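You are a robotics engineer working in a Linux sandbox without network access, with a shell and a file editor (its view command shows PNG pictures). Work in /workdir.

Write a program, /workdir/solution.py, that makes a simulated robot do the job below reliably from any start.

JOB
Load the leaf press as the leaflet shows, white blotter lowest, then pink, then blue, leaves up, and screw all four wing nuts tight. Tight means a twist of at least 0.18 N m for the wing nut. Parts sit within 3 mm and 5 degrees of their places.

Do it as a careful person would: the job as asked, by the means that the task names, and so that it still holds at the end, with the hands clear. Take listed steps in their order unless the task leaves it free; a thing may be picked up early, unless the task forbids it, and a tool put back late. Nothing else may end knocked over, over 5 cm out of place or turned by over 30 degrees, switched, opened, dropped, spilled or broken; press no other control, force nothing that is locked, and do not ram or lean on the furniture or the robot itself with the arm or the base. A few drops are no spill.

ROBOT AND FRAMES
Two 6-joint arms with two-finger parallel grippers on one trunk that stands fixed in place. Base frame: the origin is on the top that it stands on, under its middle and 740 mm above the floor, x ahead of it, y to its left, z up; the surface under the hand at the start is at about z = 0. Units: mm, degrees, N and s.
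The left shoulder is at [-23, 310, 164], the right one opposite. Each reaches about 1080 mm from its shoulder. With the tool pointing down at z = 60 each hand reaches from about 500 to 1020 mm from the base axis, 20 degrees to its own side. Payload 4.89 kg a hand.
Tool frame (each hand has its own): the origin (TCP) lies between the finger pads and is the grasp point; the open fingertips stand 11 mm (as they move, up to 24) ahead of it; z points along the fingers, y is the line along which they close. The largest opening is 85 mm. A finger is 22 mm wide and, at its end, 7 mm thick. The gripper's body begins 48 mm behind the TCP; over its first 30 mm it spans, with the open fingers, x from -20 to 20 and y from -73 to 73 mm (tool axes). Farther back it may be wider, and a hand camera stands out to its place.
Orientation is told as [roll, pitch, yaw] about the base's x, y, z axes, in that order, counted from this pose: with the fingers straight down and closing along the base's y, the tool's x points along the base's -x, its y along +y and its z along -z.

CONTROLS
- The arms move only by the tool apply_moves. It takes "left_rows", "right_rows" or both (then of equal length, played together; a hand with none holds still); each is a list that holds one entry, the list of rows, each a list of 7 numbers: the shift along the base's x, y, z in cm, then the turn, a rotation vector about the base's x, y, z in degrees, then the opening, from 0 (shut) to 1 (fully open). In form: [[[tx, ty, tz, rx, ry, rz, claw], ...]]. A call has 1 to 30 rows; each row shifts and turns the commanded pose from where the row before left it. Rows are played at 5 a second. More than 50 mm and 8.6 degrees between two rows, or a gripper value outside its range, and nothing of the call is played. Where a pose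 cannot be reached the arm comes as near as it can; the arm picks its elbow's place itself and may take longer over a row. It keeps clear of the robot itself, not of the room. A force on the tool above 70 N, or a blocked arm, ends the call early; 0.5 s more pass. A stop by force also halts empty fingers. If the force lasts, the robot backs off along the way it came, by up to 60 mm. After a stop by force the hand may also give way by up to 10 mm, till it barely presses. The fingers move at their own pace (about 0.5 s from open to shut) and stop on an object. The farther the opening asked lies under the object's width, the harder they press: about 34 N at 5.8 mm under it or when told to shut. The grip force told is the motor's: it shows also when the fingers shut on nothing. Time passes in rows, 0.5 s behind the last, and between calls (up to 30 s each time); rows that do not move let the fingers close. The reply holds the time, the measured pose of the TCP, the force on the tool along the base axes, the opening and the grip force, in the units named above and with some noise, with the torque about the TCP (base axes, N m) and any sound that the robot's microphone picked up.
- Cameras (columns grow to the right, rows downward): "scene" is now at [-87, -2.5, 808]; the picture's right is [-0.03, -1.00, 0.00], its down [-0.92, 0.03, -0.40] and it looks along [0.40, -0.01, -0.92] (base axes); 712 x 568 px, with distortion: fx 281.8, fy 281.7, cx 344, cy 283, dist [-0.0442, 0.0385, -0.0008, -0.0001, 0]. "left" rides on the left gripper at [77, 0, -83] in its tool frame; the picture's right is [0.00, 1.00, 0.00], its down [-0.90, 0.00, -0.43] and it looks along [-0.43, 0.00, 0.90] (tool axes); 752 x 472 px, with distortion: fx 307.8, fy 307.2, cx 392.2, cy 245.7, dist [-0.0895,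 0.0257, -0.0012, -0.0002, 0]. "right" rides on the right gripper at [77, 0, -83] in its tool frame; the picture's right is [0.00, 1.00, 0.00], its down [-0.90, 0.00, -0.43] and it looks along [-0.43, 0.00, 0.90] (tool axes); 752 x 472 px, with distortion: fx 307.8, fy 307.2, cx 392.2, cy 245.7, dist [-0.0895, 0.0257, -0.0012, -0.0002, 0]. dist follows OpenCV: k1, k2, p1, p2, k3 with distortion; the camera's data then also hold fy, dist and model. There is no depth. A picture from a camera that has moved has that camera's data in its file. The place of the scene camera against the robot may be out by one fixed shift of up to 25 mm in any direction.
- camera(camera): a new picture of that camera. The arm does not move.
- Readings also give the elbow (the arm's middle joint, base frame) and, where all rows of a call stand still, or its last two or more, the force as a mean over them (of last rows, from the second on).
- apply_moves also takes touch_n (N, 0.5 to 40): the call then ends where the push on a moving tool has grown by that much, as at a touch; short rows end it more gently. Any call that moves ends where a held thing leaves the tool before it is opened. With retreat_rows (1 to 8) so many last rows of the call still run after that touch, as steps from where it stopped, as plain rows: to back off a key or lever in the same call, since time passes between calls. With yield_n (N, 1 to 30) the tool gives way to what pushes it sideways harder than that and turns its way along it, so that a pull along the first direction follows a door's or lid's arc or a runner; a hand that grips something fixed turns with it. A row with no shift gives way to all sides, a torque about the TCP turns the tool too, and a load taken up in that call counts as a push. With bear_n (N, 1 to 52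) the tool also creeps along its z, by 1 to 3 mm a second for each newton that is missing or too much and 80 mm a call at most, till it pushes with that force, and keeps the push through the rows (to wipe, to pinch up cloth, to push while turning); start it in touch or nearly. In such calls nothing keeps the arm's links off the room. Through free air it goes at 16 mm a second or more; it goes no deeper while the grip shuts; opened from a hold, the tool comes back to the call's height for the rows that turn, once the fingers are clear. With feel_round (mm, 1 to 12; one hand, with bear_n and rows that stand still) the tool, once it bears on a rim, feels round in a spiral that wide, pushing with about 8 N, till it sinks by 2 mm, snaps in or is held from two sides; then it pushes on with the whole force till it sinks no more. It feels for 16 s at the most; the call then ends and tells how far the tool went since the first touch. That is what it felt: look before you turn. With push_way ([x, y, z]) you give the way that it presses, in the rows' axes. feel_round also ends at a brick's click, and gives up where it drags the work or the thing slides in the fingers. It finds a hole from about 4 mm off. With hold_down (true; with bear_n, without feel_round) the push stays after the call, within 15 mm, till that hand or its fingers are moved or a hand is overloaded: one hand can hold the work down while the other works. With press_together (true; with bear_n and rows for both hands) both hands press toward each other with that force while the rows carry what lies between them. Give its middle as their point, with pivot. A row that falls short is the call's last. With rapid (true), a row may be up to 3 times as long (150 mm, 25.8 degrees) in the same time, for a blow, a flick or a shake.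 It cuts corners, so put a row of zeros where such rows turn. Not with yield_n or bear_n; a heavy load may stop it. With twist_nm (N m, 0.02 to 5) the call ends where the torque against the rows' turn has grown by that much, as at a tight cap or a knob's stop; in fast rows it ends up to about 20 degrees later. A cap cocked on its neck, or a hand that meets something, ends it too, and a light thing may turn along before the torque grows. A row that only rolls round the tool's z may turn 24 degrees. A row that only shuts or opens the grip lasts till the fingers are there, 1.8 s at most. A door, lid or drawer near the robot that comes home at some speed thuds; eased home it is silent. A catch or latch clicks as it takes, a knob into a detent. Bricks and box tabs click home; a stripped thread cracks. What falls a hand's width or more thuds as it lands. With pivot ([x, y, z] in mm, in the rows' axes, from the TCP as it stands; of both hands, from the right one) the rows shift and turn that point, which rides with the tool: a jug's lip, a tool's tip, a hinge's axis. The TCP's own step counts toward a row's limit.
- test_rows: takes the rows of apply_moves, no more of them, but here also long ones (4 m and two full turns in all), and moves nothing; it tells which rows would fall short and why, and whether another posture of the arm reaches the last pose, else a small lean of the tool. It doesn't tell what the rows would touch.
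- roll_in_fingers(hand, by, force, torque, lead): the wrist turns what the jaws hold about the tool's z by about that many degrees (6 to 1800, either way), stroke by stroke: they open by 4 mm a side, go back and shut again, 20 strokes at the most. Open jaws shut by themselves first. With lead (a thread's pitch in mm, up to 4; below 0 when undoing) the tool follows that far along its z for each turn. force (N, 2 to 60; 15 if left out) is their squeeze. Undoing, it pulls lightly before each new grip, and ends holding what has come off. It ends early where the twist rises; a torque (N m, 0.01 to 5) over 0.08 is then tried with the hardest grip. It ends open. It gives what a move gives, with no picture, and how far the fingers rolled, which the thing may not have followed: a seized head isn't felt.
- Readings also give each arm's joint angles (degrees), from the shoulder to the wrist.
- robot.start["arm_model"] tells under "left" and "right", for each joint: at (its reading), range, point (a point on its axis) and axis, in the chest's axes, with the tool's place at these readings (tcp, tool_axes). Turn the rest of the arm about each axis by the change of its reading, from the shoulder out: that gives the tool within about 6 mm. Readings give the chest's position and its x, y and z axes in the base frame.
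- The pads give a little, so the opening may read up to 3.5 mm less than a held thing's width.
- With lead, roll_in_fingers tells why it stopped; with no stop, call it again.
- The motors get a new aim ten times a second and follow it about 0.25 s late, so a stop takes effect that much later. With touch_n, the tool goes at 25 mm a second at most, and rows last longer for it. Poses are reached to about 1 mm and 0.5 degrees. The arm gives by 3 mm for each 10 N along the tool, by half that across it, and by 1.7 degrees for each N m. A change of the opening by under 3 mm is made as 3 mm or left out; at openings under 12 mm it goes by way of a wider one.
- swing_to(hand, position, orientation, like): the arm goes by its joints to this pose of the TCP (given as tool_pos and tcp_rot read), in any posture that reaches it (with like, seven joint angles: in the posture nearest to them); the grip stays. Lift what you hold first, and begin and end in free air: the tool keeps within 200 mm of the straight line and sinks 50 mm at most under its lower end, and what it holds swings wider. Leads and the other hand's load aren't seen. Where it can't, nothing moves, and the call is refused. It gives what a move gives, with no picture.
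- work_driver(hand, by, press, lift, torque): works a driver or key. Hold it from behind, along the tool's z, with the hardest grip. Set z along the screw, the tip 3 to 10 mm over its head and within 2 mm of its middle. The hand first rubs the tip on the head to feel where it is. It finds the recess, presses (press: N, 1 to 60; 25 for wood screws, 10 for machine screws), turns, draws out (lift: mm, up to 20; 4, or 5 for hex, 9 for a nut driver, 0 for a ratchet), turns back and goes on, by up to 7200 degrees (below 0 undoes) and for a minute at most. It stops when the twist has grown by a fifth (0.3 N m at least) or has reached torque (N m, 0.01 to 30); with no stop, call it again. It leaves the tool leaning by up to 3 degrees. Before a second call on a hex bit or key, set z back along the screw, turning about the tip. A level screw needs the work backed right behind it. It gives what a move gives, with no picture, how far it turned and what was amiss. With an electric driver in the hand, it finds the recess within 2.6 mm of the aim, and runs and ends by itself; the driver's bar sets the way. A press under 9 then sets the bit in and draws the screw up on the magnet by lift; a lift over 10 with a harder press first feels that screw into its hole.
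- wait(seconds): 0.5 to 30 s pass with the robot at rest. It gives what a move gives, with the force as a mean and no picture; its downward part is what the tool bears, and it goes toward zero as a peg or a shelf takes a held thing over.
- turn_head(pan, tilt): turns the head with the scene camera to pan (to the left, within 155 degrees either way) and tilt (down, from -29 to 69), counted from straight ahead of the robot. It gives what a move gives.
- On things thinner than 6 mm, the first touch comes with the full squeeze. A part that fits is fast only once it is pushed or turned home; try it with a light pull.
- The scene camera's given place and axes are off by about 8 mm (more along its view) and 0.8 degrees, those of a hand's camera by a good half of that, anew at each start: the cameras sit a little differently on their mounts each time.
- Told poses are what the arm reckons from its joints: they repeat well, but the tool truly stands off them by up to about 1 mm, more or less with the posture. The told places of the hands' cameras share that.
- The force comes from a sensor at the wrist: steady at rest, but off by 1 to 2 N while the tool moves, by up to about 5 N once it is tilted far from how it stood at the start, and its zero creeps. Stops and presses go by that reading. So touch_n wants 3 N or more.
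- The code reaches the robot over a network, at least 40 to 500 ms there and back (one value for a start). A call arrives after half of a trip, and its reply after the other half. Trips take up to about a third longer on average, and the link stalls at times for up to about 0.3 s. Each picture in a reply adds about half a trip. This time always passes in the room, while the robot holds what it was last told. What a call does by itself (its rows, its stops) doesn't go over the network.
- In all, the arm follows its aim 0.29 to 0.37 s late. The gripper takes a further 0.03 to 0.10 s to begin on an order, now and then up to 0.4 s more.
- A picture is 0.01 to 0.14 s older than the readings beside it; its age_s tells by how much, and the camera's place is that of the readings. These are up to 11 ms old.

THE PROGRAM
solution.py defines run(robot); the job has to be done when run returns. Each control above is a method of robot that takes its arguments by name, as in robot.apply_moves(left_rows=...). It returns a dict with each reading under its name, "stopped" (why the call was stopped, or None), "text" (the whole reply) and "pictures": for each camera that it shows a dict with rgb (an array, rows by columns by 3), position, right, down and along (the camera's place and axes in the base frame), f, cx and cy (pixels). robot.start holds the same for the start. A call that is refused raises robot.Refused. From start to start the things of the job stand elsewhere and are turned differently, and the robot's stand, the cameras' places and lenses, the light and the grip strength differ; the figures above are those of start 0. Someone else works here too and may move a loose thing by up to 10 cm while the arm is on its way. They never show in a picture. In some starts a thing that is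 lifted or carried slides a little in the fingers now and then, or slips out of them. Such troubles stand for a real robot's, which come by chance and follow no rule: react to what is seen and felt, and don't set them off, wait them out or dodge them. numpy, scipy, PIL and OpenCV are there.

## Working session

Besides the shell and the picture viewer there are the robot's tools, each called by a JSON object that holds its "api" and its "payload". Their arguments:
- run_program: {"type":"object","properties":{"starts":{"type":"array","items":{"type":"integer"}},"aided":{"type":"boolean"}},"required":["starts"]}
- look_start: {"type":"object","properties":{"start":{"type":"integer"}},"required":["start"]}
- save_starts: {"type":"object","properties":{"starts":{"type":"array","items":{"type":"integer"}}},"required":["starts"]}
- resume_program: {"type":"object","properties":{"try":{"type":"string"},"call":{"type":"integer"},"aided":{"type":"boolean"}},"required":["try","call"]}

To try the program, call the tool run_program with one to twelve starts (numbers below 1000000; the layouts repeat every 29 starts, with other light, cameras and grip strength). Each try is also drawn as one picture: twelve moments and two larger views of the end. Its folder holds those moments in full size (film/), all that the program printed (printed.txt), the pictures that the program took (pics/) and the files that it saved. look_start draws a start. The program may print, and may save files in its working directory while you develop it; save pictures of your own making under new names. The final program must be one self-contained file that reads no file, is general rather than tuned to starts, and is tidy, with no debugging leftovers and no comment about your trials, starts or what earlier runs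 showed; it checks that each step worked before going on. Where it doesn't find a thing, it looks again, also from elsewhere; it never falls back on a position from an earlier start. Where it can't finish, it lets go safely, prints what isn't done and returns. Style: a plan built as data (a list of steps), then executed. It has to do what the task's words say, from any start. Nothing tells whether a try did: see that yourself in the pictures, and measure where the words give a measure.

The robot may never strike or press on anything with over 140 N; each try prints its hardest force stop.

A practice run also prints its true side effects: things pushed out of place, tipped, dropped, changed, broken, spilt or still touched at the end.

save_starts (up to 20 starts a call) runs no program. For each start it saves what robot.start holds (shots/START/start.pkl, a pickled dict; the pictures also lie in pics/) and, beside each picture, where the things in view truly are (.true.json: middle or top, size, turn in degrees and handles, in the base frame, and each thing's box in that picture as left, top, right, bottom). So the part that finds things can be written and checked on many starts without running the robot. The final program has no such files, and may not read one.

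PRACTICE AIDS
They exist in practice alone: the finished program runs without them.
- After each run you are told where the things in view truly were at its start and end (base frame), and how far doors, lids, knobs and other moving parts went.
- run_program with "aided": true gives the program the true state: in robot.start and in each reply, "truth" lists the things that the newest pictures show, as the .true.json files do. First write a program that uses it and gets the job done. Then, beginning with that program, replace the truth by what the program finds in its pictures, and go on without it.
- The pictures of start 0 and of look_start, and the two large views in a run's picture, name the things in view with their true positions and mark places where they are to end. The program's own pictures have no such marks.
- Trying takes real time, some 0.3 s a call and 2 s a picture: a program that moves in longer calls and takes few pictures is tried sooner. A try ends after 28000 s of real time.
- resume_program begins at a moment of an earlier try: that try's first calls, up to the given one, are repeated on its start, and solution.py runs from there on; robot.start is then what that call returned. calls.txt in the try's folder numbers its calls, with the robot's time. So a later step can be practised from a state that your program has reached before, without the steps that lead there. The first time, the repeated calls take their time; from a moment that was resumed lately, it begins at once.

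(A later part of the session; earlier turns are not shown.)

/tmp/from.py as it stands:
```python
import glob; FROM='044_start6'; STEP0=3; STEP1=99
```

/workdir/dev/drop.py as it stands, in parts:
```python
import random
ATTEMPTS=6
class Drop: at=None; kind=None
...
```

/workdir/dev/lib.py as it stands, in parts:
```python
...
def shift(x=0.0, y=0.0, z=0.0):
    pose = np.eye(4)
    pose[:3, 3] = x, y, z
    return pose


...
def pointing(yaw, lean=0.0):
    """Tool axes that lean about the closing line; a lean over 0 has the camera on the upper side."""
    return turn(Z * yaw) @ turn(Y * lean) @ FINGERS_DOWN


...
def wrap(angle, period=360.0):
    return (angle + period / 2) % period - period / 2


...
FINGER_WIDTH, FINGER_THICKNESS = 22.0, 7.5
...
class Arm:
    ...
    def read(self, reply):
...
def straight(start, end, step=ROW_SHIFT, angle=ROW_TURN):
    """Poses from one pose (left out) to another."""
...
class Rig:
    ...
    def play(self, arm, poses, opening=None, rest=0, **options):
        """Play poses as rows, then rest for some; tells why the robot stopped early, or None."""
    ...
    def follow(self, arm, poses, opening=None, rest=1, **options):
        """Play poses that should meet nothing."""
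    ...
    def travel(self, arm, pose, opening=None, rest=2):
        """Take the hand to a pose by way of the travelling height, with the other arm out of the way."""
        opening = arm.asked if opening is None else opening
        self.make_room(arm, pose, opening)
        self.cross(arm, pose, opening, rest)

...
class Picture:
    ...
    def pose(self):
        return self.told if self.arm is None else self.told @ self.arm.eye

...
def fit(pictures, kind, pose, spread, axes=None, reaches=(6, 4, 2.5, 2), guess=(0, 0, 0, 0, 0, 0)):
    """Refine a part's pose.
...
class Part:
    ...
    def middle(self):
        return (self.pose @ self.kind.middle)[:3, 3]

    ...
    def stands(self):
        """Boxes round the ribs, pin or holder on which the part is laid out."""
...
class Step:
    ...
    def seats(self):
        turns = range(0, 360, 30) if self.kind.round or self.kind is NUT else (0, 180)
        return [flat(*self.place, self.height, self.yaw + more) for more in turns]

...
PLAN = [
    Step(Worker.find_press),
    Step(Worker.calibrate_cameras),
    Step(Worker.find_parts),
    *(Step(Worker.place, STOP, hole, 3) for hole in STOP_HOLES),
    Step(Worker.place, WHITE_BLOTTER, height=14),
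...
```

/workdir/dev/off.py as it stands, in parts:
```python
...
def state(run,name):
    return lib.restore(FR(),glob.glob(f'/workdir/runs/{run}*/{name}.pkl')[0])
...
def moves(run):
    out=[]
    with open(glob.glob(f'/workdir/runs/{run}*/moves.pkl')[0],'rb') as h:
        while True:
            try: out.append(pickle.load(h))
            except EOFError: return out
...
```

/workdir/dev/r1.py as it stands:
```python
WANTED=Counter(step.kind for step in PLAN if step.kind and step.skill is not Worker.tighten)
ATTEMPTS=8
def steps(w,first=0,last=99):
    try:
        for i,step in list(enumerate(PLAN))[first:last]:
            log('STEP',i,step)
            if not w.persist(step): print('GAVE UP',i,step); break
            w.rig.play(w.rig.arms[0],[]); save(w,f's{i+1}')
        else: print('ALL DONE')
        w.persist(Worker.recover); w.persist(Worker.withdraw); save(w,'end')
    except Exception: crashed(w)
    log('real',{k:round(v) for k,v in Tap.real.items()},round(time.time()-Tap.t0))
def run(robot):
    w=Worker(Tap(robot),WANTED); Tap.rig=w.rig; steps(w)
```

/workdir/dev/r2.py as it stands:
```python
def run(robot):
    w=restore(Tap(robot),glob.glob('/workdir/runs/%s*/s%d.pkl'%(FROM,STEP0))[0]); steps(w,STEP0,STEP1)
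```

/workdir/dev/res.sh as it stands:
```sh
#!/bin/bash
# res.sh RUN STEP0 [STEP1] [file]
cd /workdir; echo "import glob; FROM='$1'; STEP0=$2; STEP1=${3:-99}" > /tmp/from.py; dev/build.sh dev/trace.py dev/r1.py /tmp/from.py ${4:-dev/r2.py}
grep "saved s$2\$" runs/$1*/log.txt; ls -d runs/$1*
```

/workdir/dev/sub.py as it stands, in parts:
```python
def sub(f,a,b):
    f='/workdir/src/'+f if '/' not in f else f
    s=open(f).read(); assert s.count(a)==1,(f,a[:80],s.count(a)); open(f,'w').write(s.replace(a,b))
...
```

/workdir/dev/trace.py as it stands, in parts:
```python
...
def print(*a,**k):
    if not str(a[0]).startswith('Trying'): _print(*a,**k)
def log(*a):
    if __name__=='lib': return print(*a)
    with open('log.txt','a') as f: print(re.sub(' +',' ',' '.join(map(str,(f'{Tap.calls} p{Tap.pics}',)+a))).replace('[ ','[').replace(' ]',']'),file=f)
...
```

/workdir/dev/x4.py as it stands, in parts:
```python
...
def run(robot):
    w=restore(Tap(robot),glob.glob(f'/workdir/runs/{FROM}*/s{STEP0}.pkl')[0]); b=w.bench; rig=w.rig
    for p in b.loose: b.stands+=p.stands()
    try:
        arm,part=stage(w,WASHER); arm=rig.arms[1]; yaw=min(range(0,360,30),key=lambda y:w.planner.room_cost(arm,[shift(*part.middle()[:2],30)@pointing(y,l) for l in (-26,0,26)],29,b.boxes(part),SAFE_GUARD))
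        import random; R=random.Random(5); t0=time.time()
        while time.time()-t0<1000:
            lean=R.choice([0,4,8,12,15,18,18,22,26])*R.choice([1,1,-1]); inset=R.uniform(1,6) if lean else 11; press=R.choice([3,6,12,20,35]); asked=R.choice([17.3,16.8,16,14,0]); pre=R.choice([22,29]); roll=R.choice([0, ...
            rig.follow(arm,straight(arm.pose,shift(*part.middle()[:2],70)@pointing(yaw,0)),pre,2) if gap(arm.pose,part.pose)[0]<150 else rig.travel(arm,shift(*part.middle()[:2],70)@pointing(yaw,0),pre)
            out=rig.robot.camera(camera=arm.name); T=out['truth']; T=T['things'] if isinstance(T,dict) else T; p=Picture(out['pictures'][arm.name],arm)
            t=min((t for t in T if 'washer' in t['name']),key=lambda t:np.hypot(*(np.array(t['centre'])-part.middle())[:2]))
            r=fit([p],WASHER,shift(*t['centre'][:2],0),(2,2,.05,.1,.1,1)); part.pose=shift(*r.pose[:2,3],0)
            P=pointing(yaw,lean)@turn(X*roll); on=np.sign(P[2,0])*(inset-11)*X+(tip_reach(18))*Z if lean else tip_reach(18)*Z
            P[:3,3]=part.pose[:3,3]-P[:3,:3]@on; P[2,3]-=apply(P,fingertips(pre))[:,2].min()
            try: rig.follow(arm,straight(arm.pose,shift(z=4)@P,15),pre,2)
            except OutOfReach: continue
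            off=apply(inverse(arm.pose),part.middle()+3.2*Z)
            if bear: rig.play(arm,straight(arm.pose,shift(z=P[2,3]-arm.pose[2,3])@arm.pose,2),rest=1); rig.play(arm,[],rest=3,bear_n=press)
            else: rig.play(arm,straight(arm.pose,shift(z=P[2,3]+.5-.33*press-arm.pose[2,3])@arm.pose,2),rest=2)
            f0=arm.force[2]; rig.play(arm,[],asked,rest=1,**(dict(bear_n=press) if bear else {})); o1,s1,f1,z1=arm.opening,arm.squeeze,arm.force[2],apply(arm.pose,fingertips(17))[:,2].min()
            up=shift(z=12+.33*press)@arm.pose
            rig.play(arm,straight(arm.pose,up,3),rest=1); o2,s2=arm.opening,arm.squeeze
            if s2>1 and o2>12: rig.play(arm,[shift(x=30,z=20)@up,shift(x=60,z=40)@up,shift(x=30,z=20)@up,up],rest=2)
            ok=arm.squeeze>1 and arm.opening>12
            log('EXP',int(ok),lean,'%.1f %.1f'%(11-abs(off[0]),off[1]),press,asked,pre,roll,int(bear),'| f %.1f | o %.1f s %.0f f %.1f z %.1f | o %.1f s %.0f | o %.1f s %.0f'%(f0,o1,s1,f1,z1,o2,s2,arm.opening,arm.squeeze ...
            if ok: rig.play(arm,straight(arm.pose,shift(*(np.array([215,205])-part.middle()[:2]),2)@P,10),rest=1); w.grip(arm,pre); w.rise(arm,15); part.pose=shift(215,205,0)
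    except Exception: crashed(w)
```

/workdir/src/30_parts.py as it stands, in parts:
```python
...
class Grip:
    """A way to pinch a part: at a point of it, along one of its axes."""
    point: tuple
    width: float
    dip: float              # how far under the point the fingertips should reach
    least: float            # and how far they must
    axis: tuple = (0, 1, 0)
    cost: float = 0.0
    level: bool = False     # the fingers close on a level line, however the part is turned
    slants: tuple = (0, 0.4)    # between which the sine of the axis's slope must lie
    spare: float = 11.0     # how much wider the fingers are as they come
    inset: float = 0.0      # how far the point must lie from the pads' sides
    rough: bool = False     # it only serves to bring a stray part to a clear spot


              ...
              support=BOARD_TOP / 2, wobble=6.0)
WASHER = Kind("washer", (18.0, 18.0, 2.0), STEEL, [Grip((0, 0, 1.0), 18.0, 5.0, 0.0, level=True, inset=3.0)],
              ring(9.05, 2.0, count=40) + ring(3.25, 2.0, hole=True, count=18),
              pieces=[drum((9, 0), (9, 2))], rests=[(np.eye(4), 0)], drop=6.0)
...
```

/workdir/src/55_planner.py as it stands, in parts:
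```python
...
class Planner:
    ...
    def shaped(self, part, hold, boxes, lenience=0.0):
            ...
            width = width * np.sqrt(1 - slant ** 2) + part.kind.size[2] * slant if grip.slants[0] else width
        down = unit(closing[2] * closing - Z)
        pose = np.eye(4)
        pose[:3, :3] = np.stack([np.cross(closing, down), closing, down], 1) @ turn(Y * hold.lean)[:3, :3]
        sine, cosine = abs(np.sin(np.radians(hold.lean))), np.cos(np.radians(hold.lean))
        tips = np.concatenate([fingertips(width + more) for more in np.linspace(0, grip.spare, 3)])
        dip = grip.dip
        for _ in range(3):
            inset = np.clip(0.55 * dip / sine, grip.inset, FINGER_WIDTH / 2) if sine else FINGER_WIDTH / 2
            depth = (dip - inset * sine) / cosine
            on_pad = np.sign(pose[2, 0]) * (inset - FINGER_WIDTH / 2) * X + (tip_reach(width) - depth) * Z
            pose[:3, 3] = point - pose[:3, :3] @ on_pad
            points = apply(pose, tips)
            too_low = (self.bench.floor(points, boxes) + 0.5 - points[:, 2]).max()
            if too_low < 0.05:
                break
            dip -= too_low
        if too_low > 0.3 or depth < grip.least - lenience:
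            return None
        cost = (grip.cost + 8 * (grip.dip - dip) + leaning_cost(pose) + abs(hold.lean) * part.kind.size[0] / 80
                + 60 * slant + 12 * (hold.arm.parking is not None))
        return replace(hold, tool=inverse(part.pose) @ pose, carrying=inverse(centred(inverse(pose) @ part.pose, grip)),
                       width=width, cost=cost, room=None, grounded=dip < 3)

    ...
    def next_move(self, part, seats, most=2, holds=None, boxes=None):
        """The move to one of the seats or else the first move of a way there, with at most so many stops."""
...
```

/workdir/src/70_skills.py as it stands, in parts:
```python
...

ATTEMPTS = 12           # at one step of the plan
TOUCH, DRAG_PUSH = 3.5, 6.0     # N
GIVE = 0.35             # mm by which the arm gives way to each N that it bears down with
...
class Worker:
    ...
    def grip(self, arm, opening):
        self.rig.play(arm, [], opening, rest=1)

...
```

```bash
cd /workdir && cat > /tmp/q.py <<'E'
from off import *
for run in ('047','048','049','050'):
    M=moves(run); o=M[120][3]; print(run,o['right_tcp_rot'],o['right_tool_pos'],o['right_joint angles'])
M=moves('047'); prev=None
for n,k,poses,o in M:
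    if 'right_rows' in k and len(k['right_rows'][0])==2 and np.abs(np.array(k['right_rows'][0])[:,:6]).max()<1e-6 and k['right_rows'][0][0][6]<.22: print(n,o['right_tool_pos'],o['right_tcp_rot'],o['right_grip_width'],o['right_grip_force'],o['right_wrist_force'])
E
dev/py /tmp/q.py | cut -c1-150; grep "EXP" runs/050_start6/log.txt | awk '{print $5,$6,$8,$9,$18,$20,$24,$27,$29}' | awk '$6>7' | head -20
```

```text
047 [0.0, 8.1, 0.1] [197.7, 226.1, 42.3] [63.5, 33.9, 0.0, 91.8, 122.1, 82.7, 63.3]
048 [-0.2, 17.9, 0.2] [196.3, 226.7, 90.0] [60.6, 32.0, 0.0, 86.6, 109.4, 74.6, 59.2]
049 [0.1, 1.7, 0.0] [198.0, 220.6, 26.3] [65.5, 34.1, 0.0, 94.9, 128.4, 88.5, 65.5]
050 [0.0, 18.0, 0.1] [190.7, 237.7, 30.1] [61.5, 37.3, 0.0, 88.0, 116.4, 74.3, 60.1]
120 [202.9, 220.9, 25.0] [-0.2, 0.0, -0.1] 17.3 0.0 [-0.4, 0.4, 6.9]
133 [203.2, 221.5, 26.1] [0.2, 0.0, -0.1] 16.6 0.9 [-0.5, 1.0, 9.0]
146 [202.8, 222.5, 26.3] [-0.1, -0.3, -0.1] 13.3 0.0 [1.0, 1.1, 8.4]
159 [202.9, 223.1, 26.0] [0.3, 0.0, 0.1] 15.1 2.1 [-1.3, -0.4, 14.9]
173 [203.4, 223.9, 26.5] [-0.1, -0.1, -0.3] 14.8 0.1 [0.3, 1.5, 2.3]
188 [203.8, 219.0, 26.5] [0.2, 0.1, 0.2] 10.8 2.7 [2.7, -1.2, 12.1]
201 [202.3, 220.0, 24.8] [0.3, 0.0, 0.2] 16.6 5.8 [-3.3, 0.0, 20.6]
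215 [202.3, 221.0, 26.2] [0.5, -0.3, 0.3] 13.0 2.9 [-1.2, -3.6, 24.3]
228 [202.6, 225.4, 26.6] [0.2, 0.0, 0.0] 8.3 0.1 [0.5, 1.1, 2.4]
242 [198.0, 226.4, 26.2] [0.1, 8.1, 0.1] 17.3 0.3 [0.0, 2.1, 4.7]
255 [197.1, 226.5, 26.5] [0.2, 7.9, -0.1] 16.6 1.7 [1.3, 2.3, 5.8]
269 [198.0, 228.1, 27.6] [0.0, 8.2, -0.2] 13.3 0.2 [0.8, 1.0, 2.0]
282 [197.9, 222.1, 26.2] [0.1, 8.0, -0.1] 16.9 1.7 [-1.2, -1.9, 11.4]
295 [196.1, 222.6, 26.3] [0.2, 7.6, 0.0] 16.6 11.9 [-0.1, 0.2, 9.9]
309 [196.1, 218.5, 26.2] [0.1, 7.8, 0.0] 15.8 17.1 [0.9, -0.3, 9.6]
322 [194.4, 214.8, 26.5] [0.2, 7.8, 0.0] 16.6 5.8 [-0.9, -1.4, 22.0]
335 [194.4, 214.8, 27.5] [0.2, 7.5, -0.2] 11.9 0.0 [0.6, 0.7, 3.9]
348 [193.4, 216.2, 26.3] [0.2, 7.8, 0.2] 16.6 16.3 [-1.0, -1.5, 21.0]
361 [195.2, 216.0, 27.1] [0.1, 17.8, 0.2] 16.6 7.5 [1.3, -0.1, 6.6]
375 [195.1, 215.8, 27.1] [0.1, 17.7, -0.3] 16.6 1.2 [0.8, -3.0, 6.4]
391 [194.7, 217.9, 27.3] [-0.1, 17.8, 0.1] 16.6 17.2 [0.9, 3.0, 4.6]
405 [193.9, 213.6, 27.0] [0.1, 17.9, 0.0] 16.6 6.5 [0.3, -2.3, 13.9]
420 [194.6, 213.9, 27.2] [0.0, 17.7, 0.0] 16.6 2.4 [0.6, 0.8, 2.2]
433 [193.9, 214.3, 27.3] [0.2, 17.6, 0.3] 16.6 16.6 [0.6, -0.5, 10.7]
448 [193.4, 216.1, 27.1] [0.1, 17.5, 0.1] 15.8 4.0 [0.3, 0.4, 1.6]
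461 [190.9, 216.4, 27.1] [0.2, 18.0, -0.2] 16.6 8.2 [1.0, 1.1, 2.0]
474 [189.4, 217.4, 27.2] [0.6, 17.8, 0.2] 15.5 16.3 [-0.1, 1.7, 24.1]
12 3.0 20 16.8 15.8 8 0.4 18.0 0
-8 3.2 20 16 17.3 24 0.6 15.8 0
18 1.9 35 16.8 16.9 11 0.6 17.6 0
22 3.3 35 0 11.5 26 0.9 0.7 0
0 10.8 35 16 14.4 8 1.5 15.5 0
26 2.9 6 0 0.0 17 1.1 0.0 20
8 1.3 35 14 17.3 16 0.4 13.7 0
8 1.8 35 0 16.9 26 0.5 0.0 22
8 0.7 35 14 17.3 15 0.6 10.4 0
26 4.3 35 0 13.0 27 0.6 0.0 22
0 10.6 3 0 0.0 17 1.8 0.0 22
22 5.0 3 0 0.0 17 1.4 0.0 22
```

```bash
cd /workdir && python3 - <<'E'
s=open('dev/x4.py').read()
a=s.index("            lean=R.choice"); z=s.index("            rig.follow(arm,straight(arm.pose,shift(*part.middle()[:2],70)")
s=s[:a]+"            lean=R.choice([0,8,18]); inset=R.uniform(1.5,3) if lean else 11; press=R.choice([4,10,20]); asked=R.choice([17,15.5,13]); pre=29; roll=0; bear=False; yaw=R.uniform(-30,30)\n"+s[z:]
s=s.replace("press,asked,pre,roll,int(bear)","press,asked,'rel %.0f'%((t['yaw']-yaw)%90)").replace("<1000","<600")
open('dev/x4.py','w').write(s)
E
dev/res.sh 044_start6 3 99 dev/x4.py
```

```text
90 p22 202s saved s3
runs/044_start6
```

{"api": "resume_program", "payload": {"try": "044_start6", "call": 90, "aided": true}}

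```text
start 6: the program ran to its end; ended at 282 s after 38 calls; force stops 0; side effects: none; picture: runs/051_start6/film.png
truly, at the start (base frame, mm): leaf press base middle [368.0, 274.0, 34.0], turned 114.0 degrees; end stop middle [302.0, 460.0, 29.0], turned -92.0 degrees; end stop middle [257.0, 438.0, 29.0], turned -92.0 degrees; ivy blotter middle [419.0, 455.0, 16.0], turned -2.0 degrees; drying card middle [425.0, -158.0, 16.0], turned 0.0 degrees; fern blotter middle [424.0, 631.0, 16.0], turned -2.0 degrees; drying card middle [425.0, 18.0, 16.0], turned 0.0 degrees; willow blotter middle [422.0, 543.0, 16.0], turned -2.0 degrees; drying card middle [425.0, -70.0, 16.0], turned 0.0 degrees; pressing plate middle [281.0, 589.0, 19.0], turned -92.0 degrees; clamp batten middle [91.0, -83.0, 6.0], turned -159.0 degrees; clamp batten middle [144.0, -179.0, 6.0], turned 75.0 degrees; wide washer middle [215.0, 654.0, 15.0], turned -92.0 degrees; wide washer middle [213.0, 604.0, 15.0], turned -92.0 degrees; wide washer middle [212.0, 554.0, 15.0], turned -92.0 degrees; wide washer middle [211.0, 504.0, 15.0], turned -92.0 degrees
truly, at the end (base frame, mm): 
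ValueError('min() iterable argument is empty') @
```

```bash
cd /workdir && grep -c EXP runs/051_start6/log.txt; grep "CRASH" runs/051_start6/log.txt; for l in 0 8 18; do echo "lean $l"; grep EXP runs/051_start6/log.txt | awk -v l=$l '$5==l{printf "%d:%s(s%d) \n",$11,$4?"OK":"-",$19}' | sort -n | tr -d '\n'; echo; done
```

```text
2
128 p6 CRASH ValueError('min() iterable argument is empty') @ 
lean 0

lean 8

lean 18
67:-(s17) 87:-(s4) 
```

```bash
cd /workdir && tail -4 runs/051_start6/log.txt | cut -c1-200; ls runs/051_start6/pics | tail -2; python3 - <<'E'
s=open('dev/x4.py').read()
s=s.replace("""            t=min((t for t in T if 'washer' in t['name']),key""","""            if not any('washer' in t['name'] and t['centre'][2]<5 for t in T):
                rig.travel(arm,shift(*part.middle()[:2],180)@pointing(yaw,0),85); T=rig.robot.camera(camera=arm.name)['truth']; T=T['things'] if isinstance(T,dict) else T
                t=[t for t in T if 'washer' in t['name'] and t['centre'][2]<5][0]; log('refound',t['centre']); part.pose=shift(*t['centre'][:2],0); continue
            t=min((t for t in T if 'washer' in t['name']),key""")
open('dev/x4.py','w').write(s)
E
dev/res.sh 044_start6 3 99 dev/x4.py
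```

```text
126 p5 stopped: stopped in row 6 (right hand): the held thing left the tool; the commanded pose is now the measured one 17.6 0.1
126 p5 EXP 0 18 2.0 0.8 20 17 rel 87 | f 15.9 | o 15.8 s 4 f 18.3 z 0.5 | o 17.6 s 0 | o 17.6 s 0 [-1.4 -1.6]
128 p6 CRASH ValueError('min() iterable argument is empty') @ 
128 p6 282s saved end
158_right.json
158_right.png
90 p22 202s saved s3
runs/044_start6
```

{"api": "resume_program", "payload": {"try": "044_start6", "call": 90, "aided": true}}

```text
start 6: the program ran to its end; ended at 1481 s after 796 calls; force stops 0; side effects: none; picture: runs/052_start6/film.png
truly, at the start (base frame, mm): leaf press base middle [368.0, 274.0, 34.0], turned 114.0 degrees; end stop middle [302.0, 460.0, 29.0], turned -92.0 degrees; end stop middle [257.0, 438.0, 29.0], turned -92.0 degrees; ivy blotter middle [419.0, 455.0, 16.0], turned -2.0 degrees; drying card middle [425.0, -158.0, 16.0], turned 0.0 degrees; fern blotter middle [424.0, 631.0, 16.0], turned -2.0 degrees; drying card middle [425.0, 18.0, 16.0], turned 0.0 degrees; willow blotter middle [422.0, 543.0, 16.0], turned -2.0 degrees; drying card middle [425.0, -70.0, 16.0], turned 0.0 degrees; pressing plate middle [281.0, 589.0, 19.0], turned -92.0 degrees; clamp batten middle [91.0, -83.0, 6.0], turned -159.0 degrees; clamp batten middle [144.0, -179.0, 6.0], turned 75.0 degrees; wide washer middle [215.0, 654.0, 15.0], turned -92.0 degrees; wide washer middle [213.0, 604.0, 15.0], turned -92.0 degrees; wide washer middle [212.0, 554.0, 15.0], turned -92.0 degrees; wide washer middle [211.0, 504.0, 15.0], turned -92.0 degrees
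truly, at the end (base frame, mm): leaf press base middle [368.0, 274.0, 34.0], turned 114.0 degrees; end stop middle [301.0, 460.0, 29.0], turned -92.0 degrees; end stop middle [257.0, 438.0, 29.0], turned -92.0 degrees; ivy blotter middle [419.0, 455.0, 16.0], turned -2.0 degrees; drying card middle [425.0, -158.0, 16.0], turned 0.0 degrees; fern blotter middle [424.0, 631.0, 16.0], turned -2.0 degrees; drying card middle [425.0, 18.0, 16.0], turned 0.0 degrees; willow blotter middle [422.0, 543.0, 16.0], turned -2.0 degrees; drying card middle [425.0, -70.0, 16.0], turned 0.0 degrees; pressing plate middle [281.0, 589.0, 19.0], turned -92.0 degrees; clamp batten middle [91.0, -83.0, 6.0], turned -159.0 degrees; clamp batten middle [144.0, -179.0, 6.0], turned 75.0 degrees; wide washer middle [215.0, 654.0, 15.0], turned -92.0 degrees; wide washer middle [207.0, 205.0, 8.0], turned 156.0 degrees; wing nut middle [147.0, 68.0, 7.0], turned 79.0 degrees; wing nut middle [104.0, 11.0, 7.0], turned -82.0 degrees
IndexError('list index out of range') @
```

```bash
cd /workdir && grep -c EXP runs/052_start6/log.txt; grep "CRASH\|refound" runs/052_start6/log.txt | head -5; for l in 0 8 18; do echo "lean $l"; grep EXP runs/052_start6/log.txt | awk -v l=$l '$5==l{printf "%d:%s(s%d) \n",$11,$4?"OK":"-",$19}' | sort -n | tr -d '\n'; echo; done
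```

```text
122
886 p127 CRASH IndexError('list index out of range') @ 
lean 0
5:-(s0) 7:-(s0) 10:-(s3) 17:-(s0) 17:-(s2) 19:-(s1) 20:-(s0) 25:-(s1) 33:-(s3) 34:-(s1) 42:-(s2) 43:-(s2) 46:-(s1) 48:-(s0) 48:-(s1) 51:-(s2) 51:-(s3) 55:-(s3) 55:-(s4) 57:-(s0) 58:-(s2) 59:-(s4) 64:-(s5) 65:-(s0) 66:-(s0) 66:-(s0) 66:-(s2) 68:-(s0) 68:-(s1) 68:-(s5) 69:-(s3) 74:-(s0) 74:-(s0) 74:-(s4) 76:-(s0) 81:-(s2) 82:-(s0) 83:-(s0) 84:-(s2) 88:-(s0) 
lean 8
1:-(s16) 4:-(s7) 16:OK(s17) 20:OK(s0) 21:-(s4) 23:-(s0) 26:-(s4) 26:OK(s6) 30:-(s7) 31:-(s1) 31:-(s6) 32:-(s15) 33:-(s1) 33:-(s6) 34:-(s5) 35:-(s1) 36:-(s1) 37:-(s7) 38:-(s5) 38:-(s7) 39:-(s1) 43:-(s0) 45:-(s0) 45:-(s0) 48:-(s4) 53:-(s0) 55:-(s0) 57:-(s8) 59:-(s15) 62:-(s0) 64:-(s2) 74:OK(s16) 75:-(s16) 76:-(s6) 77:-(s10) 80:-(s4) 89:-(s1) 89:-(s2) 89:-(s3) 90:-(s5) 
lean 18
3:-(s0) 6:-(s5) 9:-(s0) 13:-(s1) 16:-(s0) 17:-(s0) 24:-(s2) 25:-(s16) 30:-(s0) 33:-(s0) 41:-(s0) 43:-(s0) 44:-(s4) 44:-(s6) 46:-(s7) 52:-(s0) 52:-(s0) 52:-(s4) 52:-(s4) 56:-(s0) 57:-(s0) 59:-(s11) 62:OK(s3) 63:-(s6) 65:OK(s6) 68:-(s7) 69:OK(s9) 70:-(s10) 71:-(s1) 71:-(s16) 72:OK(s8) 74:-(s0) 74:-(s1) 75:-(s0) 75:-(s1) 76:-(s5) 76:-(s6) 77:-(s0) 77:-(s4) 78:-(s7) 86:-(s5) 89:-(s0) 
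```

```bash
cd /workdir && grep EXP runs/052_start6/log.txt | awk '$5>0 && ($11%45)>14 && ($11%45)<31' | cut -d' ' -f4- | cut -c1-110 | sort -k1,1n -k2,2n; python3 - <<'E'
s=open('dev/x4.py').read()
a=s.index("            lean=R.choice"); z=s.index("            rig.follow(arm,straight(arm.pose,shift(*part.middle()[:2],70)")
s=s[:a]+"            lean=R.choice([3,6,10,15,22]); inset=R.uniform(0.5,5); press=R.choice([4,10,20]); asked=R.choice([15.5,14.3,13]); pre=R.choice([22,29]); roll=0; bear=False\n"+s[z:]
s=s.replace("            r=fit([p]","            yaw=wrap(t['yaw']-22.5+R.uniform(-7,7),45)\n            r=fit([p]").replace("press,asked,'rel %.0f'%((t['yaw']-yaw)%90)","press,asked,pre,'%.0f'%((t['yaw']-yaw)%45)").replace("<600","<700").replace("t['centre'][2]<5","t['centre'][2]<12")
s=s.replace("            yaw=wrap(","            if t['tilt']>30: rig.travel(arm,shift(*t['centre'][:2],40)@pointing(0),0); rig.play(arm,straight(arm.pose,shift(z=-12)@arm.pose,3)); rig.play(arm,straight(arm.pose,shift(y=15,x=15)@arm.pose,3)); log('stood'); continue\n            yaw=wrap(")
open('dev/x4.py','w').write(s)
E
dev/res.sh 044_start6 3 99 dev/x4.py
```

```text
0 8 1.5 -0.7 4 17 rel 23 | f 3.8 | o 16.9 s 0 f 4.7 z 0.5 | o 16.9 s 0 | o 16.9 s 0 [-1.2 -0.7]
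0 8 1.8 -0.2 20 13 rel 75 | f 13.1 | o 15.8 s 16 f 16.2 z 0.6 | o 13.0 s 0 | o 13.0 s 0 [-1.8 -1.2]
0 8 2.0 0.2 20 17 rel 21 | f 13.4 | o 16.6 s 4 f 17.8 z 0.6 | o 16.6 s 3 | o 16.9 s 0 [-1.2 -1.4]
0 8 2.3 -0.0 10 15.5 rel 30 | f 8.1 | o 16.6 s 7 f 7.8 z 0.3 | o 16.6 s 7 | o 15.8 s 0 [-1. -0.4]
0 8 2.6 -0.3 10 15.5 rel 64 | f 7.7 | o 16.6 s 2 f 1.4 z 0.4 | o 14.8 s 0 | o 14.8 s 0 [-1.8 -0.7]
0 8 2.7 -0.3 10 15.5 rel 26 | f 7.1 | o 16.6 s 4 f 1.4 z 0.5 | o 14.4 s 0 | o 14.4 s 0 [-1.7 -0.8]
0 8 2.8 0.1 20 15.5 rel 62 | f 16.4 | o 25.6 s 0 f 0.0 z 0.2 | o 15.1 s 0 | o 15.1 s 0 [-1.2 -0.4]
0 18 1.3 -0.2 10 15.5 rel 68 | f 8.2 | o 16.9 s 7 f 15.2 z 0.7 | o 24.8 s 0 | o 24.8 s 0 [-1.1 -0.9]
0 18 1.6 -0.1 10 13 rel 71 | f 11.1 | o 16.6 s 16 f 11.1 z 0.5 | o 13.0 s 0 | o 13.0 s 0 [-1.1 -1.6]
0 18 1.6 -0.1 20 15.5 rel 70 | f 16.6 | o 16.6 s 10 f 1.4 z 0.7 | o 16.6 s 10 | o 15.5 s 0 [-1.5 -0.7]
0 18 2.0 -0.3 10 17 rel 75 | f 9.1 | o 17.3 s 0 f 1.8 z 0.4 | o 17.3 s 0 | o 17.3 s 0 [-1.3 -0.8]
0 18 2.0 0.3 20 15.5 rel 17 | f 18.4 | o 16.6 s 0 f 1.7 z 0.7 | o 16.6 s 0 | o 16.6 s 0 [-1.5 -1.3]
0 18 2.0 0.4 4 17 rel 75 | f 3.7 | o 17.3 s 1 f 6.1 z 0.4 | o 16.9 s 0 | o 16.9 s 0 [-1. -0.9]
0 18 2.1 0.1 10 15.5 rel 74 | f 10.2 | o 11.2 s 1 f 5.0 z 2.1 | o 15.5 s 0 | o 15.5 s 0 [0. 0.]
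0 18 2.1 0.5 10 15.5 rel 16 | f 8.1 | o 15.8 s 0 f 2.1 z 1.4 | o 15.8 s 0 | o 15.8 s 0 [-1.3 -0.7]
0 18 2.4 -0.4 10 15.5 rel 24 | f 8.1 | o 16.6 s 2 f 1.3 z 0.4 | o 16.6 s 3 | o 15.1 s 0 [-1.1 -1.2]
0 18 2.5 -0.3 4 17 rel 63 | f 4.3 | o 15.8 s 6 f 1.8 z 0.4 | o 16.9 s 0 | o 16.9 s 0 [-0.8 -0.8]
0 18 2.6 -0.0 20 13 rel 25 | f 16.5 | o 15.8 s 16 f 17.5 z 0.3 | o 13.0 s 0 | o 13.0 s 0 [-0.8 -1.5]
0 18 2.8 -0.3 20 15.5 rel 71 | f 18.9 | o 15.1 s 1 f 1.6 z 0.5 | o 14.8 s 0 | o 14.8 s 0 [-1.1 -1.2]
0 18 3.0 0.7 10 17 rel 30 | f 10.1 | o 17.6 s 0 f 9.6 z 0.3 | o 18.0 s 0 | o 18.0 s 0 [-0.9 -0.9]
0 18 3.4 0.5 4 17 rel 74 | f 5.6 | o 17.3 s 0 f 1.6 z 0.3 | o 17.3 s 0 | o 17.3 s 0 [-0.7 -0.9]
1 8 1.7 -0.1 10 17 rel 26 | f 10.1 | o 16.6 s 6 f 1.5 z 0.6 | o 16.6 s 6 | o 16.6 s 6 [-1.2 -0.6]
1 8 2.2 0.1 10 13 rel 16 | f 7.8 | o 16.6 s 17 f 9.6 z 0.7 | o 16.6 s 16 | o 16.6 s 16 [-1.3 -1.3]
1 8 2.7 -0.0 20 13 rel 74 | f 14.4 | o 16.6 s 16 f 15.4 z 0.4 | o 16.6 s 15 | o 16.6 s 15 [-0.9 -0.6]
1 8 3.8 -0.2 10 15.5 rel 20 | f 7.3 | o 25.2 s 0 f 8.7 z 0.2 | o 15.8 s 1 | o 15.8 s 1 [-0.7 -1.1]
1 18 1.7 0.4 10 17 rel 65 | f 7.9 | o 16.6 s 6 f 10.0 z 0.6 | o 16.6 s 6 | o 16.6 s 6 [-1.1 -0.6]
1 18 1.9 -0.3 10 15.5 rel 62 | f 8.4 | o 16.6 s 3 f 1.4 z 0.7 | o 16.6 s 3 | o 16.6 s 3 [-0.6 -0.4]
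1 18 2.0 -0.2 4 15.5 rel 69 | f 5.4 | o 15.8 s 9 f 7.9 z 0.7 | o 15.8 s 9 | o 15.5 s 8 [-1.6 -0.4]
1 18 2.1 0.9 10 17 rel 72 | f 8.3 | o 16.6 s 8 f 11.1 z 0.5 | o 16.6 s 8 | o 16.6 s 7 [-1.5 -0.8]
90 p22 202s saved s3
runs/044_start6
```

{"api": "resume_program", "payload": {"try": "044_start6", "call": 90, "aided": true}}

```text
start 6: the program ran to its end; ended at 2223 s after 1324 calls; force stops 0; side effects: none; picture: runs/053_start6/film.png
truly, at the start (base frame, mm): leaf press base middle [368.0, 274.0, 34.0], turned 114.0 degrees; end stop middle [302.0, 460.0, 29.0], turned -92.0 degrees; end stop middle [257.0, 438.0, 29.0], turned -92.0 degrees; ivy blotter middle [419.0, 455.0, 16.0], turned -2.0 degrees; drying card middle [425.0, -158.0, 16.0], turned 0.0 degrees; fern blotter middle [424.0, 631.0, 16.0], turned -2.0 degrees; drying card middle [425.0, 18.0, 16.0], turned 0.0 degrees; willow blotter middle [422.0, 543.0, 16.0], turned -2.0 degrees; drying card middle [425.0, -70.0, 16.0], turned 0.0 degrees; pressing plate middle [281.0, 589.0, 19.0], turned -92.0 degrees; clamp batten middle [91.0, -83.0, 6.0], turned -159.0 degrees; clamp batten middle [144.0, -179.0, 6.0], turned 75.0 degrees; wide washer middle [215.0, 654.0, 15.0], turned -92.0 degrees; wide washer middle [213.0, 604.0, 15.0], turned -92.0 degrees; wide washer middle [212.0, 554.0, 15.0], turned -92.0 degrees; wide washer middle [211.0, 504.0, 15.0], turned -92.0 degrees
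truly, at the end (base frame, mm): leaf press base middle [342.0, 261.0, 34.0], turned 115.0 degrees; end stop middle [257.0, 438.0, 29.0], turned -92.0 degrees; ivy blotter middle [419.0, 455.0, 16.0], turned -2.0 degrees; drying card middle [425.0, -158.0, 16.0], turned 0.0 degrees; fern blotter middle [424.0, 631.0, 16.0], turned -2.0 degrees; drying card middle [425.0, 18.0, 16.0], turned 0.0 degrees; willow blotter middle [422.0, 543.0, 16.0], turned -2.0 degrees; drying card middle [425.0, -70.0, 16.0], turned 0.0 degrees; pressing plate middle [281.0, 589.0, 19.0], turned -92.0 degrees; clamp batten middle [91.0, -83.0, 6.0], turned -159.0 degrees; clamp batten middle [144.0, -179.0, 6.0], turned 75.0 degrees; wide washer middle [215.0, 654.0, 15.0], turned -92.0 degrees; wide washer middle [286.0, 237.0, 1.0], turned -47.0 degrees; wing nut middle [147.0, 68.0, 7.0], turned 79.0 degrees; wing nut middle [104.0, 11.0, 7.0], turned -82.0 degrees; wing nut middle [215.0, 39.0, 13.0], turned -105.0 degrees
OutOfReach('the right hand fell short') @
```

```bash
cd /workdir && grep "CRASH\|refound\|stood" runs/053_start6/log.txt | head -5; grep EXP runs/053_start6/log.txt | python3 -c "
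import sys,numpy as np
R=np.array([[float(x) for x in l.split()[3:11]] for l in sys.stdin]); print(len(R),R[:,0].mean())
for i,n in enumerate('lean inset y press asked pre rel'.split(),1):
    v=R[:,i]; v=np.round(v) if n in('inset',) else np.round(v/4)*4 if n=='rel' else np.round(v*2)/2 if n=='y' else v
    print(n,' '.join('%g:%d/%d'%(u,R[v==u,0].sum(),(v==u).sum()) for u in np.unique(v)))
"
```

```text
992 p130 stood
1163 p154 stood
1400 p189 stood
1414 p191 CRASH OutOfReach('the right hand fell short') @ 
184 0.20108695652173914
lean 3:0/34 6:14/38 10:8/41 15:8/36 22:7/35
inset -0:3/5 1:18/33 2:9/47 3:1/35 4:4/44 5:2/19 6:0/1
y -1:2/5 -0.5:9/51 -0:17/75 0.5:8/47 1:1/6
press 4:16/63 10:12/65 20:9/56
asked 13:14/56 14.3:15/64 15.5:8/64
pre 22:22/90 29:15/94
rel 16:8/46 20:7/35 24:13/58 28:9/45
```

```bash
cd /workdir && grep EXP runs/053_start6/log.txt | awk '$5>3 && $6<1.5' | cut -d' ' -f4- | cut -c1-100 | sort -k1,1n -k3,3n | sed 's/ f [-0-9.]* | / /'; python3 - <<'E'
s=open('dev/x4.py').read()
a=s.index("            lean=R.choice"); z=s.index("            rig.follow(arm,straight(arm.pose,shift(*part.middle()[:2],70)")
s=s[:a]+"            lean=R.choice([6,10,16]); inset=R.uniform(-2.5,1.5); press=R.choice([2,4,8]); asked=R.choice([15,13]); pre=24; roll=0; bear=False\n"+s[z:]
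s=s.replace("R.uniform(-7,7),45)","R.uniform(-22.5,22.5),45)").replace("shift(*(np.array([215,205])","shift(*(np.array([185,190])").replace("shift(215,205,0)","shift(185,190,0)").replace("11-abs(off[0])","11+off[0]")
s=s.replace("[shift(x=30,z=20)@up,shift(x=60,z=40)@up,shift(x=30,z=20)@up,up]","[shift(x=30,z=20)@up,shift(x=60,z=40)@up,shift(x=30,z=20)@up,up]+[up]*20")
open('dev/x4.py','w').write(s)
E
dev/res.sh 044_start6 3 99 dev/x4.py
```

```text
0 22 0.5 -0.0 10 14.3 22 29 | o 14.4 s 0 f 2.1 z 2.0 | o 14.8 s 0 | o 14.8 s 0 [-1.1 -0.5]
0 10 0.8 -0.4 20 15.5 29 29 | o 16.6 s 4 f 18.5 z 0.5 | o 14.8 s 0 | o 14.8 s 0 [-1. -0.7]
0 15 0.8 -0.1 20 15.5 29 21 | o 16.6 s 26 f 16.5 z 0.4 | o 15.1 s 0 | o 15.1 s 0 [-1.7 -1.]
0 15 0.8 0.1 10 13 22 29 | o 13.3 s 0 f 2.0 z 2.0 | o 13.3 s 0 | o 13.3 s 0 [-1.3 -0.7]
0 22 1.0 0.7 4 15.5 29 16 | o 16.6 s 2 f 4.5 z 0.6 | o 16.6 s 1 | o 15.5 s 0 [-1. -1.1]
0 6 1.0 -0.3 10 15.5 29 21 | o 16.6 s 2 f 10.3 z 0.5 | o 15.8 s 0 | o 15.8 s 0 [-1.5 -0.8]
0 6 1.0 0.5 10 15.5 22 22 | o 16.6 s 2 f 1.0 z 0.5 | o 15.1 s 0 | o 15.1 s 0 [-1.5 -0.9]
0 10 1.2 -0.3 20 13 29 17 | o 16.6 s 18 f 16.1 z 0.4 | o 16.6 s 18 | o 13.0 s 0 [-1.2 -1.3]
0 22 1.3 1.1 4 13 29 17 | o 16.6 s 16 f 6.6 z 0.2 | o 16.6 s 16 | o 13.3 s 0 [-1.4 -1.2]
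0 15 1.4 -0.0 4 15.5 22 16 | o 16.6 s 2 f 0.7 z 0.7 | o 16.6 s 2 | o 15.1 s 0 [-1.5 -0.8]
1 22 -0.2 -0.1 4 14.3 22 26 | o 16.6 s 17 f 6.4 z 0.5 | o 16.6 s 17 | o 16.6 s 16 [-1.2 -0.8
1 15 0.3 -0.8 20 14.3 22 17 | o 16.6 s 17 f 18.2 z 0.4 | o 16.6 s 16 | o 16.6 s 17 [-1.6 -1
1 22 0.5 -0.1 10 13 22 18 | o 16.6 s 17 f 9.8 z 0.5 | o 16.6 s 18 | o 16.6 s 16 [-1.7 -0.5]
1 6 0.6 0.2 4 14.3 22 22 | o 16.6 s 17 f 5.5 z 0.5 | o 16.6 s 17 | o 16.6 s 17 [-1.2 -0.5]
1 15 0.9 -0.3 10 14.3 29 28 | o 16.6 s 16 f 10.9 z 0.3 | o 16.6 s 16 | o 16.6 s 16 [-0.9 -0.
1 22 0.9 -0.7 20 14.3 22 24 | o 16.6 s 16 f 18.0 z 0.5 | o 16.6 s 16 | o 16.6 s 16 [-0.7 -1
1 15 1.0 -0.6 20 13 29 26 | o 16.6 s 16 f 16.8 z 0.4 | o 16.6 s 16 | o 16.6 s 16 [-0.8 -0.9
1 10 1.1 -0.1 10 14.3 22 23 | o 16.6 s 15 f 10.4 z 0.6 | o 16.6 s 15 | o 16.6 s 15 [-1.2 -1.
1 10 1.1 -0.1 20 14.3 22 29 | o 16.6 s 17 f 15.7 z 0.6 | o 16.6 s 17 | o 16.6 s 16 [-1.1 -1
1 10 1.1 -0.6 10 14.3 29 26 | o 16.6 s 16 f 9.1 z 0.6 | o 16.6 s 16 | o 16.6 s 16 [-1.7 -0.4
1 15 1.1 -0.1 10 15.5 29 18 | o 16.6 s 2 f 0.4 z 0.3 | o 16.6 s 2 | o 16.6 s 2 [-1.2 -1.3]
1 22 1.1 -0.9 4 14.3 22 28 | o 16.6 s 17 f 3.0 z 0.5 | o 16.6 s 17 | o 16.6 s 16 [-1.3 -1.4]
1 22 1.1 0.1 4 15.5 29 24 | o 16.6 s 3 f 6.9 z 0.5 | o 16.6 s 2 | o 16.6 s 2 [-1.2 -0.9]
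1 6 1.1 -0.0 10 15.5 22 20 | o 16.6 s 9 f 7.9 z 0.3 | o 16.6 s 9 | o 16.6 s 9 [-0.9 -0.8]
1 6 1.1 -0.5 10 13 29 29 | o 16.6 s 16 f 10.0 z 0.6 | o 16.6 s 17 | o 16.6 s 16 [-1.3 -1.3]
1 10 1.2 -0.2 20 15.5 22 17 | o 16.6 s 8 f 14.2 z 0.5 | o 16.6 s 6 | o 16.6 s 7 [-1.3 -1.6]
1 6 1.2 0.2 20 13 29 27 | o 16.6 s 16 f 16.3 z 0.2 | o 16.6 s 16 | o 16.6 s 16 [-0.5 -1.]
1 15 1.3 0.0 10 13 22 25 | o 16.6 s 17 f 7.8 z 0.6 | o 16.6 s 17 | o 16.6 s 17 [-1.3 -1.]
1 22 1.4 0.2 4 13 22 18 | o 16.6 s 17 f 6.2 z 0.3 | o 16.6 s 16 | o 16.6 s 16 [-1.4 -1.4]
1 6 1.4 -0.5 10 15.5 22 29 | o 16.6 s 3 f 1.6 z 0.5 | o 16.6 s 3 | o 16.6 s 2 [-0.8 -0.5]
1 6 1.4 0.5 4 14.3 29 22 | o 16.6 s 17 f 5.4 z 0.5 | o 16.6 s 17 | o 16.6 s 16 [-1.4 -1.]
90 p22 202s saved s3
runs/044_start6
```

{"api": "resume_program", "payload": {"try": "044_start6", "call": 90, "aided": true}}

```text
start 6: the program ran to its end; ended at 2110 s after 1249 calls; force stops 0; side effects: none; picture: runs/054_start6/film.png
truly, at the start (base frame, mm): leaf press base middle [368.0, 274.0, 34.0], turned 114.0 degrees; end stop middle [302.0, 460.0, 29.0], turned -92.0 degrees; end stop middle [257.0, 438.0, 29.0], turned -92.0 degrees; ivy blotter middle [419.0, 455.0, 16.0], turned -2.0 degrees; drying card middle [425.0, -158.0, 16.0], turned 0.0 degrees; fern blotter middle [424.0, 631.0, 16.0], turned -2.0 degrees; drying card middle [425.0, 18.0, 16.0], turned 0.0 degrees; willow blotter middle [422.0, 543.0, 16.0], turned -2.0 degrees; drying card middle [425.0, -70.0, 16.0], turned 0.0 degrees; pressing plate middle [281.0, 589.0, 19.0], turned -92.0 degrees; clamp batten middle [91.0, -83.0, 6.0], turned -159.0 degrees; clamp batten middle [144.0, -179.0, 6.0], turned 75.0 degrees; wide washer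 middle [215.0, 654.0, 15.0], turned -92.0 degrees; wide washer middle [213.0, 604.0, 15.0], turned -92.0 degrees; wide washer middle [212.0, 554.0, 15.0], turned -92.0 degrees; wide washer middle [211.0, 504.0, 15.0], turned -92.0 degrees
truly, at the end (base frame, mm): leaf press base middle [368.0, 274.0, 34.0], turned 114.0 degrees; end stop middle [257.0, 438.0, 29.0], turned -92.0 degrees; ivy blotter middle [419.0, 455.0, 16.0], turned -2.0 degrees; drying card middle [425.0, -158.0, 16.0], turned 0.0 degrees; fern blotter middle [424.0, 631.0, 16.0], turned -2.0 degrees; drying card middle [425.0, 18.0, 16.0], turned 0.0 degrees; willow blotter middle [422.0, 543.0, 16.0], turned -2.0 degrees; drying card middle [425.0, -70.0, 16.0], turned 0.0 degrees; pressing plate middle [281.0, 589.0, 19.0], turned -92.0 degrees; clamp batten middle [91.0, -83.0, 6.0], turned -159.0 degrees; clamp batten middle [144.0, -179.0, 6.0], turned 75.0 degrees; wide washer middle [215.0, 654.0, 15.0], turned -92.0 degrees; wide washer middle [262.0, 177.0, 1.0], turned -139.0 degrees; wing nut middle [147.0, 68.0, 7.0], turned 79.0 degrees; wing nut middle [104.0, 11.0, 7.0], turned -82.0 degrees; wing nut middle [215.0, 39.0, 13.0], turned -105.0 degrees
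```

```bash
cd /workdir && grep "CRASH\|refound\|stood" runs/054_start6/log.txt | head -5; cat > /tmp/st.py <<'E'
import sys,numpy as np
L=[l.split() for l in sys.stdin]
R=np.array([[float(x) for x in l[3:11]] for l in L]); print(len(R),R[:,0].mean(),'lifted',sum(float(l[-8])>1.5 for l in L if l[-9]=='s'))
R[:,7]=np.abs(R[:,7]-22.5)
for i,n in enumerate('lean inset y press asked pre rel'.split(),1):
    v=R[:,i]; v=np.round(v) if n in('inset',) else v//4*4 if n=='rel' else np.round(v*2)/2 if n=='y' else v
    print(n,' '.join('%g:%d/%d'%(u,R[v==u,0].sum(),(v==u).sum()) for u in np.unique(v)))
E
grep EXP runs/054_start6/log.txt | sed 's/ \[.*//; s/$/ x/' | python3 /tmp/st.py;  grep EXP runs/054_start6/log.txt | awk '$4==0 && $28>1.5' | wc -l
```

```text
1185 p165 stood
1192 p166 stood
1199 p167 stood
1206 p168 stood
1213 p169 stood
161 0.14285714285714285 lifted 0
lean 6:4/55 10:10/66 16:9/40
inset -3:0/5 -2:1/26 -1:2/34 0:12/51 1:8/37 2:0/8
y -1:0/1 -0.5:7/49 0:14/73 0.5:2/35 1:0/3
press 2:10/58 4:5/53 8:8/50
asked 13:11/75 15:12/86
pre 24:23/161
rel 0:11/25 4:8/28 8:4/37 12:0/24 16:0/27 20:0/20
5
```

```bash
cd /workdir
dev/py - <<'E'
from sub import *
sub('30_parts.py','level=True, inset=3.0)]','level=True, corners=True)]')
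sub('30_parts.py','    inset: float = 0.0      # how far the point must lie from the pads\' sides\n','    corners: bool = False   # down on the floor, only the corners of leaning pads get a hold\n')
sub('55_planner.py','''            inset = np.clip(0.55 * dip / sine, grip.inset, FINGER_WIDTH / 2) if sine else FINGER_WIDTH / 2
''','''            inset = np.clip(0.55 * dip / sine, 0, FINGER_WIDTH / 2) if sine else FINGER_WIDTH / 2
            inset = 0.6 if grip.corners and dip < 2 else inset
''')
sub('55_planner.py','''        if too_low > 0.3 or depth < grip.least - lenience:
''','''        if too_low > 0.3 or depth < grip.least - lenience or grip.corners and dip < 2 and not 12 < abs(hold.lean) < 45:
''')
sub('30_parts.py','[Grip((0, 0, 1.0), 18.0, 5.0, 0.0, level=True, corners=True)]','[Grip((0, 0, 1.0), 18.0, 5.0, -1.0, level=True, corners=True)]')
sub('70_skills.py','ATTEMPTS = 12  ','ATTEMPTS = 24  ')
sub('70_skills.py','TOUCH, DRAG_PUSH = 3.5, 6.0 ','TOUCH, DRAG_PUSH = 3.5, 9.0 ')
E
sed -i 's/^ATTEMPTS=6/ATTEMPTS=14/' dev/drop.py; sed -i 's/^ATTEMPTS=8/ATTEMPTS=16/' dev/r1.py
dev/build.sh dev/trace.py dev/r1.py; cat > /tmp/q.py <<'E'
from off import *
lib.log=lambda *a:None
import time
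w=state('044_start6','s14'); b,pl=w.bench,w.planner
for p in state('044_start6','s3').bench.loose: b.stands+=p.stands()
for xyz in [(200,220,0),(290,400,0),(340,257,44),(250,560,6),(300,490,6),(390,300,14),(470,200,0)]:
    part=Part(WASHER,shift(*xyz),strayed=True); b.loose.append(part); t=time.time(); out=[]
    for i in range(6):
        mv=pl.next_move(part,PLAN[14].seats())
        if not mv: break
        out.append((mv.hold.arm.name[0],mv.hold.spin,mv.hold.lean,mv.stops)); pl.refused.append((mv.hold.arm,part.pose@mv.hold.tool))
    print(xyz,out,round(time.time()-t)); b.loose.pop(); pl.refused.clear()
E
dev/py /tmp/q.py
```

```text
(200, 220, 0) [('l', 30, 18, 0), ('l', 210, -18, 0), ('r', 30, -18, 0), ('r', 210, 18, 0), ('r', 30, 18, 0), ('r', 210, -18, 0)] 7
(290, 400, 0) [] 4
(340, 257, 44) [('l', 210, 10, 0), ('l', 30, -10, 0), ('r', 30, -10, 0), ('r', 210, 10, 0), ('l', 210, 25, 0), ('l', 30, -25, 0)] 11
(250, 560, 6) [] 2
(300, 490, 6) [] 2
(390, 300, 14) [] 3
(470, 200, 0) [('l', 0, -18, 0), ('l', 120, 18, 0), ('l', 300, -18, 0), ('l', 330, -18, 0), ('l', 150, 18, 0), ('l', 180, 18, 0)] 7
```

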